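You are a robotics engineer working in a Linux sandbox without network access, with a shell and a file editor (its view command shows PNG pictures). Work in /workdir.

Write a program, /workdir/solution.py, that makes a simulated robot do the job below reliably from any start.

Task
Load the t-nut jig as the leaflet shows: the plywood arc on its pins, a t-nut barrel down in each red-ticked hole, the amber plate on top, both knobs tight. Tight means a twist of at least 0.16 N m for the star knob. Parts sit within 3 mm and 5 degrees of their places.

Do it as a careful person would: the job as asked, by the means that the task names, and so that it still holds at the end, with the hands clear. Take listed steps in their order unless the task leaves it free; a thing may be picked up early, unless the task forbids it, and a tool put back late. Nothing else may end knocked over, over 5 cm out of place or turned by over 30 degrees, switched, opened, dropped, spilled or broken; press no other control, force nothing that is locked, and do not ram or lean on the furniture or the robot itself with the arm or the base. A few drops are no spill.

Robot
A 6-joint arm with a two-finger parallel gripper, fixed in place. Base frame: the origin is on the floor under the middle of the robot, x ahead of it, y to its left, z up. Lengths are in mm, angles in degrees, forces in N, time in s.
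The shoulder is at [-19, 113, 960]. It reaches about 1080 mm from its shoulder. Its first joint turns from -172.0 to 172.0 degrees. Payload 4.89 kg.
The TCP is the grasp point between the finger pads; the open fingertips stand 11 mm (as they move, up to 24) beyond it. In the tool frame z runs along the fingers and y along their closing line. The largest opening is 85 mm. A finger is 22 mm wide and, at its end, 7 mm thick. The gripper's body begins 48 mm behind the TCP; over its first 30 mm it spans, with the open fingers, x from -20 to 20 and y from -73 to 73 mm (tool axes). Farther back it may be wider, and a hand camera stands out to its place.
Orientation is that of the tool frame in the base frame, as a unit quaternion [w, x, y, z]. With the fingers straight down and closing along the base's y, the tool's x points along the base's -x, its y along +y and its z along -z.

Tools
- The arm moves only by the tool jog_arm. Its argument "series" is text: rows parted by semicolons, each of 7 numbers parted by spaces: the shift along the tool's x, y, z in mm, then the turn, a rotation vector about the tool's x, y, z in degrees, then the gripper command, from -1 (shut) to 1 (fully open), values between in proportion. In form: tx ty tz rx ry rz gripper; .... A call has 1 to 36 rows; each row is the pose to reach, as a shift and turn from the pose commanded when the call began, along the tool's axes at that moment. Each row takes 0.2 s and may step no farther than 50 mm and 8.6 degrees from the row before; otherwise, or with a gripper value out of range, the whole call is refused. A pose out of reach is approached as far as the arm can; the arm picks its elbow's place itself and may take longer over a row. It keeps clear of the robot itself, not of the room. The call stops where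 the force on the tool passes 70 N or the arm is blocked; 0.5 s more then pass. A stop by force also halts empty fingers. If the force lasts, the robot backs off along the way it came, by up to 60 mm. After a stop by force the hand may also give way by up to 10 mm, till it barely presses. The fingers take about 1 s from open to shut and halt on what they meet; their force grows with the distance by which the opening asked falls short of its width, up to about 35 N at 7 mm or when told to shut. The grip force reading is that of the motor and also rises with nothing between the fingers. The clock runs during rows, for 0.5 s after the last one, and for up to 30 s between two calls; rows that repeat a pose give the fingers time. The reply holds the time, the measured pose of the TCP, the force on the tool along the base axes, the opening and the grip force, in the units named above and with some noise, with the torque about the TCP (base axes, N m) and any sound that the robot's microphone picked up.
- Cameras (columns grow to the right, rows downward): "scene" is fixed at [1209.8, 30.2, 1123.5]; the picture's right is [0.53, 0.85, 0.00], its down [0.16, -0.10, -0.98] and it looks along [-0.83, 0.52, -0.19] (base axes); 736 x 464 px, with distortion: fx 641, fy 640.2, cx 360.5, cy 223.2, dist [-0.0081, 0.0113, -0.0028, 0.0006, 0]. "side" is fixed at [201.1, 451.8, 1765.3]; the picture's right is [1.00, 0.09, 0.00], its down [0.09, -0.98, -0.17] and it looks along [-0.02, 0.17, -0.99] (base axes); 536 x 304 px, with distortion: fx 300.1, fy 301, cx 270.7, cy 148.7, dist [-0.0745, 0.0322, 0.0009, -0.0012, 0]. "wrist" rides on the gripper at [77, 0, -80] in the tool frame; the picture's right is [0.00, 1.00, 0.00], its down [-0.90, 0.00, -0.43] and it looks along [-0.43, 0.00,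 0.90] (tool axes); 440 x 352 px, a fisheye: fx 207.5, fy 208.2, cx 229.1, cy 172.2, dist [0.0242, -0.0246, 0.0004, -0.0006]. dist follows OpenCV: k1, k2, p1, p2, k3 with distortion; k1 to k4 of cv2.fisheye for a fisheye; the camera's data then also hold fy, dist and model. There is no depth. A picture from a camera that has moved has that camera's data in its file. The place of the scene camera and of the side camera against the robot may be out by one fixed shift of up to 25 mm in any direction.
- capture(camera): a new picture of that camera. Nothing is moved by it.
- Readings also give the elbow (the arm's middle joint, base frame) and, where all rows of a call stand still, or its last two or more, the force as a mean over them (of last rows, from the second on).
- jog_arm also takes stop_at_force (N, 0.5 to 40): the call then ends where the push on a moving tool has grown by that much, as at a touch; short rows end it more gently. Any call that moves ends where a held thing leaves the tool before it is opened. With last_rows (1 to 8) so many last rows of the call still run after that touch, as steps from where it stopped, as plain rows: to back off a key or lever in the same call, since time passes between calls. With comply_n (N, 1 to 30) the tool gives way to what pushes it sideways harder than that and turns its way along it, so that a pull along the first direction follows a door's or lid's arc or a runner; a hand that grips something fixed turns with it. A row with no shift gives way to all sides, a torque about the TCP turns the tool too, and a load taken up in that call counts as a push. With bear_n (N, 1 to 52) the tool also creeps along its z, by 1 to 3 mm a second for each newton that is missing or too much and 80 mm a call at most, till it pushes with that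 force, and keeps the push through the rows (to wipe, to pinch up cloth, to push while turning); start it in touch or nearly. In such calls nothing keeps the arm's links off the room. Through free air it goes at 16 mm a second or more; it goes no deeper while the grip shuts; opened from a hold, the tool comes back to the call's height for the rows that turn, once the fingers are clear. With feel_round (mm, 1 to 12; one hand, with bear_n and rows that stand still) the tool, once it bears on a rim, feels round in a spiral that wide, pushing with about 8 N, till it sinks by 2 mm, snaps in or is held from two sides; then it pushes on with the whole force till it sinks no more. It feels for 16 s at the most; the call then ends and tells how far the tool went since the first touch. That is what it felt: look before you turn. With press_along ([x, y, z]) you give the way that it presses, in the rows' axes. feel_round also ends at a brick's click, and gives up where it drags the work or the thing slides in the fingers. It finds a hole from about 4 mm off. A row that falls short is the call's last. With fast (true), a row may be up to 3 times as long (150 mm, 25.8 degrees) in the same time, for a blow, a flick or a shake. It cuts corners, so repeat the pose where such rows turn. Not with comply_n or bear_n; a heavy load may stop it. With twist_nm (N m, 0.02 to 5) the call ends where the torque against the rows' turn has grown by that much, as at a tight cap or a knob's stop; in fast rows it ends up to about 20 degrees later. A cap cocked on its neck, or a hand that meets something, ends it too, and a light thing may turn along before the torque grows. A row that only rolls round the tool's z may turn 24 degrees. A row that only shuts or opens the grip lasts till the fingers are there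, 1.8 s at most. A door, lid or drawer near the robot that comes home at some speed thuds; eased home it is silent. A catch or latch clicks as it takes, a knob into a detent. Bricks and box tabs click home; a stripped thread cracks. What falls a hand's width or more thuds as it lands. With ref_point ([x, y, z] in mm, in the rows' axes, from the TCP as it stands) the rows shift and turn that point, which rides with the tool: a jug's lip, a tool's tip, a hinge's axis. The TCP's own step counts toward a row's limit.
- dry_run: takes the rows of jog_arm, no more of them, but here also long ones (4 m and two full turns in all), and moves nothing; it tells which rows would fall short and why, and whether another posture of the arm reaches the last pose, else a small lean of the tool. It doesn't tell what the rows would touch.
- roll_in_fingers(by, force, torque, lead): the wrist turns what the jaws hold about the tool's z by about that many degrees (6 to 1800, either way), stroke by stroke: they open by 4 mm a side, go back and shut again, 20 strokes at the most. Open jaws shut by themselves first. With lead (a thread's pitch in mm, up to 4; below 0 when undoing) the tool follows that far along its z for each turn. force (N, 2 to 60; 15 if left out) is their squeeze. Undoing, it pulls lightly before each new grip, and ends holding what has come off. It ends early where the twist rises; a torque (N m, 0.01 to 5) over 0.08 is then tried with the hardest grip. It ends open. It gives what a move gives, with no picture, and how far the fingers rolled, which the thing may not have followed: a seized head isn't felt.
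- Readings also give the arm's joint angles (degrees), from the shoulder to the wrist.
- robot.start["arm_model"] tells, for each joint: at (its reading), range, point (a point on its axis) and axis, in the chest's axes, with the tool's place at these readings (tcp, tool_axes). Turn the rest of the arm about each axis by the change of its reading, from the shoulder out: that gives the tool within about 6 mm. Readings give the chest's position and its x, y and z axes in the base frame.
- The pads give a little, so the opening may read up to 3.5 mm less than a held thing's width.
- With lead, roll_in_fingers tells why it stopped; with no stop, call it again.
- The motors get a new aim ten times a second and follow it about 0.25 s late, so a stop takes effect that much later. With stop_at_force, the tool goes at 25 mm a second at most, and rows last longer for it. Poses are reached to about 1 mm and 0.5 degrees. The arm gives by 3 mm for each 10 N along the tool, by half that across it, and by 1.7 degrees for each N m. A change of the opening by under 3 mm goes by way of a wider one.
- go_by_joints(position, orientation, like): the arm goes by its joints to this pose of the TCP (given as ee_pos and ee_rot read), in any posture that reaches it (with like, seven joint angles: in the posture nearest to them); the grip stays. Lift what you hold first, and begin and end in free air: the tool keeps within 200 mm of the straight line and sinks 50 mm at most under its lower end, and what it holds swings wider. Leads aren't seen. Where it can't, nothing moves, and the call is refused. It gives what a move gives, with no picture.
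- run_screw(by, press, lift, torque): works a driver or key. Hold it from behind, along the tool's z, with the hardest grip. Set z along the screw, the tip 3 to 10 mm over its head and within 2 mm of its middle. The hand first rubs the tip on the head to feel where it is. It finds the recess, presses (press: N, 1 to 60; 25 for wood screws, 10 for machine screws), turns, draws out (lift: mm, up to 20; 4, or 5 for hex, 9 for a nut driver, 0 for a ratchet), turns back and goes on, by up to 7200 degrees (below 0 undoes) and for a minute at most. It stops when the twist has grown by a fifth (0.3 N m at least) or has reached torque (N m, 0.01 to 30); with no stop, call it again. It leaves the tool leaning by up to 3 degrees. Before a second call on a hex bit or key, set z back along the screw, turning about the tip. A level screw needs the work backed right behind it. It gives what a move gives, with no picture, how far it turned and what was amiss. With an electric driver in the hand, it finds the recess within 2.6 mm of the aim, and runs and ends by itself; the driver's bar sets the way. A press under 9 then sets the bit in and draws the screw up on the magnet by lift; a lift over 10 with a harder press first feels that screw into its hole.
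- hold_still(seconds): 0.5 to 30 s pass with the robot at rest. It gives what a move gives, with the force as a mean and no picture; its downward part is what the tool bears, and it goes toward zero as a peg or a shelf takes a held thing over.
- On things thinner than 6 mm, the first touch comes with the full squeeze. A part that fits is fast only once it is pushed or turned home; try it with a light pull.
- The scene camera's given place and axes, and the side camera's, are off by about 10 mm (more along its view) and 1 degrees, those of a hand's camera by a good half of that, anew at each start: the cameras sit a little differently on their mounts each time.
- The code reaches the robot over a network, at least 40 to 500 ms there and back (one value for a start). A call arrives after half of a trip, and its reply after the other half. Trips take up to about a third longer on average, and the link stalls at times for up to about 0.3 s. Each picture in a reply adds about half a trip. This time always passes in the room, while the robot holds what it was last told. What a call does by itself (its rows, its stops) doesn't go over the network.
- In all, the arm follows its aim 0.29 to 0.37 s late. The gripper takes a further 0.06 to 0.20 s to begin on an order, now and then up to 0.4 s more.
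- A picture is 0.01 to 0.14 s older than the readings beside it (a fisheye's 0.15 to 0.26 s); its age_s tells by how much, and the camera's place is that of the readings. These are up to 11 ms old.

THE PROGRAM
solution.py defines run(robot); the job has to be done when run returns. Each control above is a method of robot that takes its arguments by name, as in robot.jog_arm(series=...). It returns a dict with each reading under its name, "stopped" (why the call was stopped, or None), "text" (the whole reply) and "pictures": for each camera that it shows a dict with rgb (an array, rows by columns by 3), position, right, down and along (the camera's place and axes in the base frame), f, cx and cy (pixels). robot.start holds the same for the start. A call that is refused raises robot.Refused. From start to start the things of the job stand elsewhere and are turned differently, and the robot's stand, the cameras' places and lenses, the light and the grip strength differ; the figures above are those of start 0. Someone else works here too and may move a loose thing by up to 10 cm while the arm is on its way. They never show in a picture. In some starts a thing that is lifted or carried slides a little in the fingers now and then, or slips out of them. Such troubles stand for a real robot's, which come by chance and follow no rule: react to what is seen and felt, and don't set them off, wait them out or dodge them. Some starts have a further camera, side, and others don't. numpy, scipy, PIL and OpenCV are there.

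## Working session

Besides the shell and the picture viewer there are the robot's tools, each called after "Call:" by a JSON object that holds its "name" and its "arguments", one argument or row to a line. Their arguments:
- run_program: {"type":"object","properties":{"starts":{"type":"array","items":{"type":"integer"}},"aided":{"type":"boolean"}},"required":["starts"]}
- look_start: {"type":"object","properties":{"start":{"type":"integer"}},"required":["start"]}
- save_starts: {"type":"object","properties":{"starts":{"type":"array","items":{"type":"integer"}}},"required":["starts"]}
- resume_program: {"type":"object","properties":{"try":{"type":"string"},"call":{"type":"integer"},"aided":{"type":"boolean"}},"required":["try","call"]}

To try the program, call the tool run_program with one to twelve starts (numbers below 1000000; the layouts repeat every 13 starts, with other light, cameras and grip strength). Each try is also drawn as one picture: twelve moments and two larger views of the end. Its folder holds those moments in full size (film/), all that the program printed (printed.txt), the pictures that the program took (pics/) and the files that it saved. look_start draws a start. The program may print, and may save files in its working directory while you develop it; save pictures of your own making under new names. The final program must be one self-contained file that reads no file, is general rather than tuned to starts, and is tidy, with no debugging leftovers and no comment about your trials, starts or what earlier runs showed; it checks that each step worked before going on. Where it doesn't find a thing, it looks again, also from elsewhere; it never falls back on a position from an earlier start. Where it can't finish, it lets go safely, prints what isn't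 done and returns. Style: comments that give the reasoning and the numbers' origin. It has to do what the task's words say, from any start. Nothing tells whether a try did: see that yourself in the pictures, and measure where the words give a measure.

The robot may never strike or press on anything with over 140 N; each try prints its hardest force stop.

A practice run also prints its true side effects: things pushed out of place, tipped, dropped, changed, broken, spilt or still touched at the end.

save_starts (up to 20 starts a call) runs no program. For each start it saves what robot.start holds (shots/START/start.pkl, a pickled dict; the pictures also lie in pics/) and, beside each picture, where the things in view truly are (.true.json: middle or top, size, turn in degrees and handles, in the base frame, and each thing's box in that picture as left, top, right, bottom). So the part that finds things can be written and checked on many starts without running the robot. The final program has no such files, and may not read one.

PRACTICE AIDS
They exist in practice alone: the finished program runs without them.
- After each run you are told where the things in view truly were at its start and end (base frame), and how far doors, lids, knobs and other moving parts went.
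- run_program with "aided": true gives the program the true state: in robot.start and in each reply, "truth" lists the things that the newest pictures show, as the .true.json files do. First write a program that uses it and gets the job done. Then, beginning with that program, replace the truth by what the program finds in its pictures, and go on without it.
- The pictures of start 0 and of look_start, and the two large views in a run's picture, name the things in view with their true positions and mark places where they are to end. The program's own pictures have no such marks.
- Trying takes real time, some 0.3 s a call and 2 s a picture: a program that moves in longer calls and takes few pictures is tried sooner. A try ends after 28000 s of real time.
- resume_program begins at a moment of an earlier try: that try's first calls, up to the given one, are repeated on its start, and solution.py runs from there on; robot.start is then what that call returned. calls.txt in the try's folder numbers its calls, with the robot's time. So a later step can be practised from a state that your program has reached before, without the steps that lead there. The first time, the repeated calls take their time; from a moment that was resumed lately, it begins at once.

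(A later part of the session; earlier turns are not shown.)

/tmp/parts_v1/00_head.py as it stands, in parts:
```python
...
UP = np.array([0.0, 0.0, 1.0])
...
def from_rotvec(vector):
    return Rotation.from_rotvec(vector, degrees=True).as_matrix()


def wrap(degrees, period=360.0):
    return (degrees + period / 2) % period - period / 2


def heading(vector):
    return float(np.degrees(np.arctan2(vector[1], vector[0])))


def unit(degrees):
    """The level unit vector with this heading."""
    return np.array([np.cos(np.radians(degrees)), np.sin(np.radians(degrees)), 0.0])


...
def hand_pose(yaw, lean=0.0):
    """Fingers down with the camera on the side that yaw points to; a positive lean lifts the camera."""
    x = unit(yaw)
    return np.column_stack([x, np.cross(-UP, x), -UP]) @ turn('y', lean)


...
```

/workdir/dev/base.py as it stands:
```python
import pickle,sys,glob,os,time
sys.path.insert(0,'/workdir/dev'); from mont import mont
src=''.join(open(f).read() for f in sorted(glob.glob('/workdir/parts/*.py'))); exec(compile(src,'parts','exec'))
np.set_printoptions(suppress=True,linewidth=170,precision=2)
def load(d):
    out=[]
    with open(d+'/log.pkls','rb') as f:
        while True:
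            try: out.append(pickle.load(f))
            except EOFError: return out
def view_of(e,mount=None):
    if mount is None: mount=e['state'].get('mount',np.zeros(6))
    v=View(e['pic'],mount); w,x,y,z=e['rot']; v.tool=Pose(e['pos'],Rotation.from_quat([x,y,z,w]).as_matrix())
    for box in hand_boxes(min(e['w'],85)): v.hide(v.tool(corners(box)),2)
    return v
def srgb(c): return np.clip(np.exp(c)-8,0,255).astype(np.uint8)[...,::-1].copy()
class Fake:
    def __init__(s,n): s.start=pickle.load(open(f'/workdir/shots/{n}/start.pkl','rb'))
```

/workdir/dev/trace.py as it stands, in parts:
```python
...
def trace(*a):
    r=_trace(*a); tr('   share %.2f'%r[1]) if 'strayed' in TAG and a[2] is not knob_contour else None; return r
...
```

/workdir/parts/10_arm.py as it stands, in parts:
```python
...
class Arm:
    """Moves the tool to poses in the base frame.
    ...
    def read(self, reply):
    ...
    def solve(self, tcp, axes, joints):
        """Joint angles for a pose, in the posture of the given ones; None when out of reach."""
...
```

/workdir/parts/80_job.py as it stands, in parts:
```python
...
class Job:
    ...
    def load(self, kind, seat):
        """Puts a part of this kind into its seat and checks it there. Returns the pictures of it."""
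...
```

View /workdir/v/b.png

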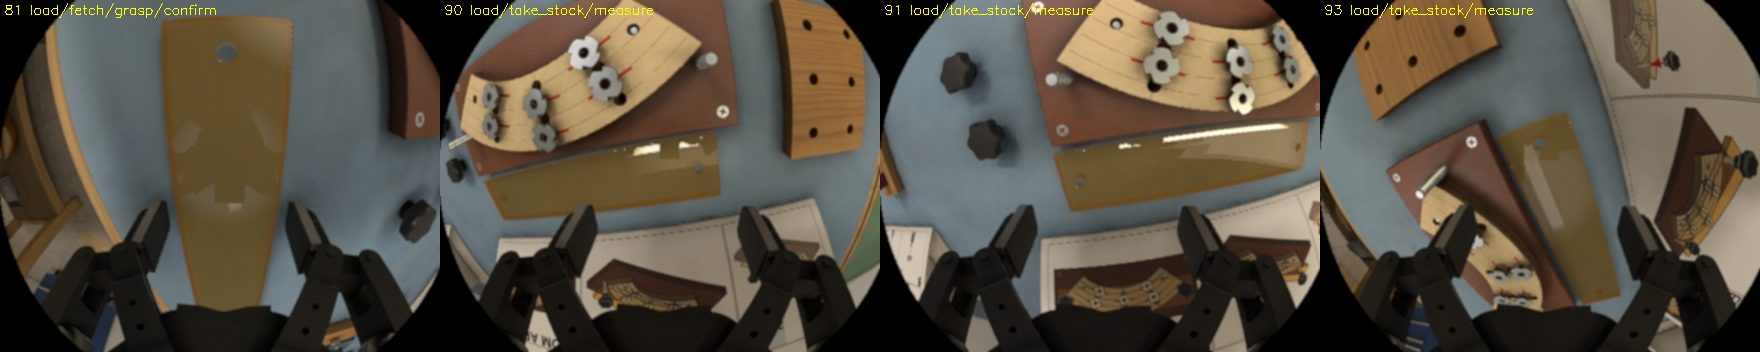

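View /workdir/v/c.png

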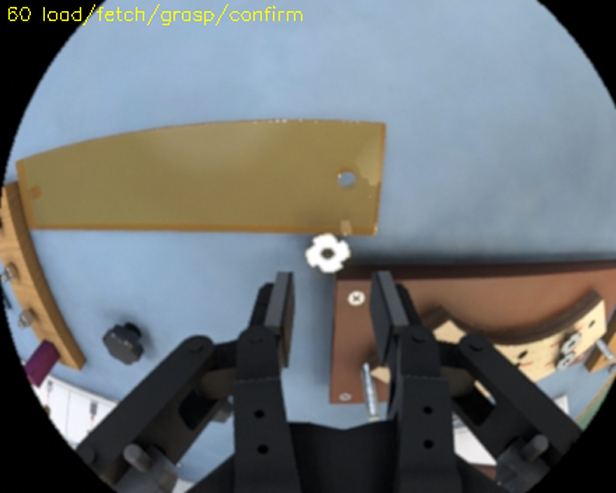

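```bash
cd /workdir; cat > dev/held.py <<'E'
import re,sys,numpy as np
from scipy.spatial.transform import Rotation as R
np.set_printoptions(suppress=True,precision=1,linewidth=200)
num=lambda s:np.array([float(x) for x in re.findall(r'-?\d+\.?\d*',s)])
C={'Arc':[0,2.6,7.5],'Plate':[0,0,5],'Knob':[0,0,13],'Nut':[0,0,7.65]}
for d in sys.argv[1:]:
    out=[];kind=None;inp=False;tries=0
    for l in open(d+'/trace.txt'):
        m=re.search(r'> load (\w+)',l)
        if m: kind=m[1]
        if '> insert' in l: tries=0
        if "'comply_n': 2," in l: tries+=1
        if '< insert' in l: out[-1]+=' x%d'%tries if tries>1 else ''
        if '> present' in l: inp=True
        if re.search('<!? present',l): inp=False
        if inp and '< strayed' in l and 'TRUE' in l:
            p=num(re.search(r' of P\((.*?)\) rel',l)[1]); t=num(l.split('TRUE')[1])
            sh=re.search(r'\) ([\d.]+)\] of',l); e=t[:3]-(p[:3]+R.from_rotvec(p[3:],degrees=True).apply(C[kind]))
            out.append('%s%.1f,%.1f/%d/f%s'%(kind[0],np.hypot(*e[:2]),e[2],t[4],sh[1][:3] if sh else '-'))
    print(d[-7:],' '.join(out))
E
python3 dev/held.py runs/014_*; grep -h -E "roll" runs/014_start3[0-2]/trace.txt | sed 's/  */ /g; s/lean.*w /w /; s/rows.*lead.: 1.25}//' | cut -c1-150; grep -h -A1 "> tighten" -B3 runs/014_start30/trace.txt | cut -c1-150
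```

```text
start26 A1.9,0.5/0/f2.1 A1.3,0.4/0/f0.5 N0.8,0.3/1/f0.8 N0.3,0.9/1/f0.8 N1.0,0.4/2/f1.0 N0.3,-0.1/1/f0.6 N0.5,0.5/1/f1.0 N0.3,0.9/1/f0.9 P1.1,0.5/1/f2.4 K0.3,-0.2/0/f1.4 K0.7,0.9/1/f1.1
start27 A2.3,-0.2/0/f4.2 A0.6,-1.2/0/f0.7 A0.5,-0.0/0/f0.3
start28 A1.4,0.6/0/f1.4 A0.2,-0.1/0/f0.2 N0.6,0.4/0/f0.5 N0.7,0.1/0/f0.7 N0.3,0.2/1/f0.4 N0.7,0.2/0/f0.6 N0.7,0.8/0/f0.5 N0.9,1.9/0/f1.2 P0.4,-0.0/1/f2.0 K0.5,0.6/0/f1.0
start29 
start30 A2.0,0.2/1/f1.3 A0.8,-0.1/0/f0.3 N0.7,-0.4/0/f0.4 N0.4,-0.0/0/f0.3 N0.7,-0.2/1/f0.4 N0.2,-0.5/1/f1.4 N0.6,-0.5/1/f0.3 N0.7,0.9/1/f0.7 P0.8,0.4/1/f0.7 K0.6,0.5/0/f1.1 K0.6,-0.2/0/f0.9
start31 A1.4,-0.1/0/f1.4 A0.8,-0.1/0/f0.2 N0.1,-1.0/1/f0.5 N0.3,-0.1/0/f1.3 N0.5,0.4/1/f1.0 N0.4,-0.9/0/f0.2 N0.3,-0.8/0/f0.5 N0.4,-0.4/0/f1.9 P0.5,-1.0/1/f0.5 K0.6,0.1/0/f1.2 K0.5,-0.6/1/f0.4
start32 A1.4,0.2/0/f1.4 A0.8,0.4/0/f0.2 N0.6,0.1/1/f0.2 N0.8,-0.5/1/f0.3 N0.9,0.2/1/f0.9 N0.6,-0.1/0/f0.6 N0.2,0.3/1/f0.3 N0.7,-0.4/0/f0.5 P0.2,-0.7/0/f2.8 P0.4,0.8/2/f0.7 K0.2,-0.5/1/f0.2 K0.7,-0.6/0/f0.7
start33 A1.8,0.8/0/f1.8 A0.6,-0.0/0/f0.2 N0.3,0.3/0/f1.4 N1.1,0.3/0/f0.8
start34 A2.1,-0.3/0/f1.7 A0.4,-0.6/0/f0.5 N0.6,0.3/1/f1.2
start35 A1.7,-0.1/0/f2.4 A0.3,-0.3/1/f0.4 N0.6,1.3/0/f1.1 N0.4,0.2/0/f1.2 N0.7,-0.1/2/f0.6 N1.1,-0.0/1/f1.4 N0.6,-0.1/1/f0.5 N0.5,0.3/0/f1.6
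start36 A1.4,0.1/0/f1.8 A0.4,0.6/0/f0.1 N0.2,0.5/0/f1.0 N0.4,0.7/1/f0.5 N0.5,-0.0/1/f0.9 N0.3,0.5/1/f0.5 N0.6,1.0/1/f3.9 N0.7,0.2/0/f2.5 N0.9,-1.6/4/f1.7 N0.3,-0.2/1/f0.7 P0.2,-0.4/0/f2.1 K0.6,0.3/0/f0.8 K0.3,0.0/0/f0.7
start37 
 #345 roll t756 [ 699.3 -464.4 833.5] yaw -12.52 w 50.8 F [-0.8 -0.6 0.6]  
 #346 roll t824 [ 699.4 -464.5 831.9] yaw -12.40 w 50.8 F [ 1.1 0.5 -0.2]  
 #347 roll t862 [ 699.5 -464.9 832. ] yaw 129.69 w 50.3 F [-0.6 0.2 -0.1]  the twist at the wrist rose to the torque asked for 
 TEXT t: 861.7 | ee_pos: [699.5, -464.9, 832.0] | ee_rot: [-0.002, 0.425, 0.905, 0.005] | contact_force: [-0.6, 0.2, -0.1] | mean force: [-0.15, 0.12,
 #370 roll t975 [ 534.6 -628.3 833. ] yaw -33.61 w 51.0 F [ 0.6 -0.5 0.8]  
 #371 roll t1042 [ 534.6 -627.8 831. ] yaw -33.24 w 51.0 F [ 0.6 -0.3 0.1]  
 #372 roll t1079 [ 535.7 -628.6 830.6] yaw 111.03 w 50.7 F [-0.5 -0.1 0.3]  the twist at the wrist rose to the torque asked for 
 TEXT t: 1079.4 | ee_pos: [535.7, -628.6, 830.6] | ee_rot: [-0.005, 0.566, 0.824, -0.006] | contact_force: [-0.5, -0.1, 0.3] | mean force: [0.11, 0.01
 #328 roll t715 [ 516.1 -772.9 834.7] yaw -43.54 w 51.4 F [0.3 0.4 0.1]  
 #329 roll t780 [ 516.4 -772.7 833.5] yaw -43.17 w 51.4 F [-0.7 0.1 -0.1]  
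 #330 roll t826 [ 516.3 -773.1 832.6] yaw 108.55 w 51.7 F [-0.6 0.6 -0.1]  the twist at the wrist rose to the torque asked for 
 TEXT t: 826.5 | ee_pos: [516.3, -773.1, 832.6] | ee_rot: [-0.002, 0.584, 0.812, -0.006] | contact_force: [-0.6, 0.6, -0.1] | mean force: [0.14, 0.15,
 #352 roll t928 [ 284. -773.1 834.4] yaw -56.87 w 50.9 F [0. 0.7 0.3]  
 #353 roll t994 [ 284. -772.5 832.4] yaw -57.23 w 50.6 F [ 0. -0.2 -0.6]  
 #354 roll t1030 [ 283.9 -773.3 833.1] yaw 97.54 w 49.8 F [ 0.3 0.1 -0.2]  the twist at the wrist rose to the torque asked for 
 TEXT t: 1029.6 | ee_pos: [283.9, -773.3, 833.1] | ee_rot: [0.004, 0.659, 0.752, 0.003] | contact_force: [0.3, 0.1, -0.2] | mean force: [0.22, -0.24, 
 #337 roll t745 [234.4 772.6 833.8] yaw 100.30 w 51.7 F [-0.2 -0.1 0.1]  
 #338 roll t812 [233.7 773.3 832.3] yaw 100.23 w 51.7 F [0.2 0.5 0. ]  
 #339 roll t857 [233.9 773. 832.2] yaw 252.91 w 51.7 F [ 0.3 -0.1 -0.2]  the twist at the wrist rose to the torque asked for 
 TEXT t: 857.2 | ee_pos: [233.9, 773.0, 832.2] | ee_rot: [-0.001, -0.594, 0.804, -0.001] | contact_force: [0.3, -0.1, -0.2] | mean force: [-0.01, -0.1
 #382 roll t1029 [465.3 772.2 834.4] yaw 84.41 w 51.2 F [0.1 1.2 0.1]  
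 #383 roll t1095 [466. 773. 831.9] yaw 84.73 w 51.2 F [ 0.3 -0.4 0.2]  
 #384 roll t1132 [466.2 772.9 831. ] yaw 225.65 w 50.6 F [-0.6 -0.2 1. ]  the twist at the wrist rose to the torque asked for 
 TEXT t: 1132.3 | ee_pos: [466.2, 772.9, 831.0] | ee_rot: [0.001, -0.388, 0.922, 0.001] | contact_force: [-0.6, -0.2, 1.0] | mean force: [-0.04, 0.26,
   #343 jog_ t684 [ 699.1 -464.6  837.2] yaw 147.12 lean 0.03 side 0.11 w 34.1 F [-0.2 -0.2 -0.2] rows 7 {'comply_n': 20, 'stop_at_force': 10}  
   #344 jog_ t686 [ 699.2 -464.2  835.5] yaw 147.12 lean 0.03 side 0.11 w 34.1 F [0.5 0.3 1.3] rows 6 {'comply_n': 2, 'stop_at_force': 6} stopped in r
  < insert 45.00  17s
  > tighten 
   #345 roll t756 [ 699.3 -464.4  833.5] yaw -12.52 lean 0.10 side -0.13 w 50.8 F [-0.8 -0.6  0.6] rows 1 {'by': 1800, 'force': 20, 'torque': 0.3, 'le
--
   #368 jog_ t904 [ 535.2 -627.8  837.1] yaw 125.90 lean -0.31 side -0.10 w 34.8 F [ 1.3 -0.5 -0.5] rows 7 {'comply_n': 20, 'stop_at_force': 10}  
   #369 jog_ t906 [ 535.2 -628.1  836.3] yaw 125.74 lean -0.31 side -0.10 w 34.8 F [-1.2 -0.8  0.3] rows 5 {'comply_n': 2, 'stop_at_force': 6} stopped
  < insert 45.00  12s
  > tighten 
   #370 roll t975 [ 534.6 -628.3  833. ] yaw -33.61 lean 0.25 side 0.04 w 51.0 F [ 0.6 -0.5  0.8] rows 1 {'by': 1800, 'force': 20, 'torque': 0.3, 'lea
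```

```bash
cd /workdir; cat > /tmp/r.py <<'E'
exec(open('/workdir/dev/base.py').read())
arm=Arm(Fake(2)); print(arm.chest, arm.model['point'][:2], arm.model['range'].T)
for z in (832,837,845,857,867):
  for lean in (0,1,2,3,5,8):
    r=[]
    for yaw in (240,):
        ax=from_rotvec(lean*np.cross(unit(heading([466,823])),UP))@hand_pose(yaw)
        seed=arm.joints.copy(); seed[0]+=wrap(heading([466,823])-heading(arm.tcp)); seed[3]=max(seed[3],40)
        j=arm.solve(np.array([466,823,z]),ax,seed); r.append(None if j is None else round(j[3],1))
    print(z,lean,r,end=' | ')
  print()
for n in range(13):
    pass
E
python3 /tmp/r.py; grep -n "joint angles" runs/014_start28/trace.txt | cut -c1-400 | tail -2; python3 - <<'E'
import re,glob,numpy as np
for f in sorted(glob.glob('/workdir/runs/014_*/trace.txt')):
    t=open(f).read(); m=re.search(r'< find_jig P\(\[(.*?)\] rv\[(.*?)\]',t); p=np.array(m[1].split(),float); a=np.radians(float(m[2].split()[2])); u=np.array([np.cos(a),np.sin(a)]); v=np.array([-u[1],u[0]])
    print(f[-12:-10],[round(np.linalg.norm(p[:2]+k*116*u+12*v-[0,0])) for k in (-1,1)],end='; ')
E
```

```text
[ -0.1   0.  960. ] [[ 60.    0.    0. ]
 [-77.9  -6.1   0. ]] [[-170.  -95.    0.    2.  -66. -170. -175.]
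 [ 170.  112.    0.  164.  273.  170.  175.]]
832 0 [np.float64(6.6)] | 832 1 [np.float64(14.2)] | 832 2 [np.float64(18.2)] | 832 3 [np.float64(21.7)] | 832 5 [np.float64(27.4)] | 832 8 [np.float64(34.6)] | 
837 0 [np.float64(5.1)] | 837 1 [np.float64(13.5)] | 837 2 [np.float64(17.7)] | 837 3 [np.float64(21.2)] | 837 5 [np.float64(27.0)] | 837 8 [np.float64(34.3)] | 
845 0 [np.float64(1.8)] | 845 1 [np.float64(12.2)] | 845 2 [np.float64(16.6)] | 845 3 [np.float64(20.3)] | 845 5 [np.float64(26.3)] | 845 8 [np.float64(33.7)] | 
857 0 [None] | 857 1 [np.float64(7.8)] | 857 2 [np.float64(14.8)] | 857 3 [np.float64(18.8)] | 857 5 [np.float64(25.1)] | 857 8 [np.float64(32.9)] | 
867 0 [None] | 867 1 [np.float64(4.0)] | 867 2 [np.float64(13.0)] | 867 3 [np.float64(17.3)] | 867 5 [np.float64(24.0)] | 867 8 [np.float64(32.1)] | 
545:   TEXT t: 793.6 | ee_pos: [233.6, 823.4, 830.6] | ee_rot: [0.006, -0.538, 0.843, -0.011] | contact_force: [0.6, 0.1, -0.4] | mean force: [0.06, 0.01, -0.11] | ft_torque: [0.07, 0.01, -0.01] | gripper_width: 50.6 | finger_force: 0.1 | joint angles: [69.3, 57.4, 0.0, 49.9, 107.1, 91.4, 4.3] | elbow: [178.9, 338.0, 1189.2] | che ... .6 | finger_force: 0.1 | joint angles: [69.3, 57.4, 0.0, 49.9, 
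26 [774, 817]; 27 [827, 881]; 28 [855, 945]; 29 [839, 826]; 30 [839, 825]; 31 [929, 823]; 32 [807, 902]; 33 [778, 835]; 34 [735, 810]; 35 [746, 834]; 36 [785, 855]; 37 [778, 835]; 
```

```bash
cd /workdir; ls runs/014_start35/film; python3 - <<'E'
import pickle
L=[]
with open('/workdir/runs/014_start35/log.pkls','rb') as f:
    while True:
        try: e=pickle.load(f); L.append((e['call'],e['tag'],[(t['name'][:9],t['centre'],t['yaw'],t['tilt']) for t in e['truth'] if 'knob' in t['name'] or 'amber' in t['name']]))
        except EOFError: break
for k in (78,79,80,81,82,83,84,85,86,87,88,89): print(k,L[k])
E
grep -A1 -h "left the tool" runs/014_start35/trace.txt | grep TEXT | cut -c280-700;  sed -n 511,520p runs/014_start35/trace.txt | cut -c1-150
```

```text
00_0s.png
01_38s.png
02_86s.png
03_148s.png
04_211s.png
05_302s.png
06_431s.png
07_604s.png
08_835s.png
09_978s.png
10_1144s.png
11_1330s.png
78 (300, 'load/insert/present', [('amber pre', [505.0, 541.0, 745.0], -10.0, 0), ('star knob', [496.0, 752.0, 753.0], -155.0, 0), ('star knob', [507.0, 689.0, 753.0], 26.0, 0)])
79 (306, 'load', [('amber pre', [505.0, 541.0, 745.0], -10.0, 0), ('star knob', [496.0, 752.0, 753.0], -155.0, 0), ('star knob', [507.0, 689.0, 753.0], 26.0, 0)])
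80 (309, 'load/fetch/grasp/confirm', [('amber pre', [505.0, 541.0, 745.0], -10.0, 0), ('star knob', [496.0, 752.0, 753.0], -155.0, 0), ('star knob', [507.0, 689.0, 753.0], 26.0, 0)])
81 (312, 'load/fetch/grasp/confirm', [('amber pre', [505.0, 541.0, 745.0], -10.0, 0), ('star knob', [496.0, 752.0, 753.0], -155.0, 0), ('star knob', [507.0, 689.0, 753.0], 26.0, 0)])
82 (322, 'load/take_stock', [('amber pre', [310.0, 808.0, 745.0], 1.0, 0), ('star knob', [496.0, 752.0, 753.0], -155.0, 0), ('star knob', [507.0, 689.0, 753.0], 26.0, 0)])
83 (325, 'load/take_stock', [('amber pre', [310.0, 808.0, 745.0], 1.0, 0), ('star knob', [496.0, 752.0, 753.0], -155.0, 0), ('star knob', [507.0, 689.0, 753.0], 26.0, 0)])
84 (328, 'load/take_stock', [('amber pre', [310.0, 808.0, 745.0], 1.0, 0), ('star knob', [496.0, 752.0, 753.0], -155.0, 0), ('star knob', [507.0, 689.0, 753.0], 26.0, 0)])
85 (331, 'load/take_stock', [('amber pre', [310.0, 808.0, 745.0], 1.0, 0), ('star knob', [496.0, 752.0, 753.0], -155.0, 0), ('star knob', [507.0, 689.0, 753.0], 26.0, 0)])
86 (334, 'load/take_stock', [('amber pre', [310.0, 808.0, 745.0], 1.0, 0), ('star knob', [496.0, 752.0, 753.0], -155.0, 0), ('star knob', [507.0, 689.0, 753.0], 26.0, 0)])
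87 (337, 'load/take_stock', [('amber pre', [310.0, 808.0, 745.0], 1.0, 0), ('star knob', [496.0, 752.0, 753.0], -155.0, 0), ('star knob', [507.0, 689.0, 753.0], 26.0, 0)])
88 (340, 'load/take_stock', [('amber pre', [310.0, 808.0, 745.0], 1.0, 0), ('star knob', [496.0, 752.0, 753.0], -155.0, 0), ('star knob', [507.0, 689.0, 753.0], 26.0, 0)])
89 (343, 'load/take_stock', [('amber pre', [310.0, 808.0, 745.0], 1.0, 0), ('star knob', [496.0, 752.0, 753.0], -155.0, 0), ('star knob', [507.0, 689.0, 753.0], 26.0, 0)])
1263.4] | joints allow a turn about the tool's z ... , 117.7, 90.5, 63.9] | elbow: [185.2, 270.6, 1263.4] | joints allow a turn about the tool's z of: [110.0, -230.0] | chest position: [-0.0, -0.2, 959.9] | chest axes: [[1.0, 0.0, 0.0], [0.0, 1.0, 0.0], [0.0, 0.0, 1.0]] | stopped in row 7: the held thing left the tool; the commanded pose is now the measured one
  <! insert the held thing left the tool
  > free 
   #317 jog_ t591 [271.4 723.5 841.3] yaw 179.66 lean -0.34 side -0.23 w 7.9 F [-0.2  0.2 -0.1] rows 2   
   #318 jog_ t594 [271.8 723.1 871.4] yaw 179.66 lean -0.46 side -0.23 w 7.9 F [ 0.1 -0.4 -0.6] rows 7 {'comply_n': 20}  
  > take_stock 
   > overview 
    #319 jog_ t598 [300.8 590.6 940. ] yaw 269.98 lean -8.19 side -0.24 w 84.9 F [1.  0.2 0.3] rows 13   
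   #320 jog_ t600 [ 31.6 559.9 940.6] yaw 269.90 lean -8.19 side -0.24 w 84.9 F [-0.5 -0.1  0.1] rows 7   
   #322 pic 82
   #323 jog_ t604 [ 30.9 798.6 942.3] yaw 269.90 lean -8.03 side -0.24 w 84.9 F [0.8 0.1 0. ] rows 6   
```

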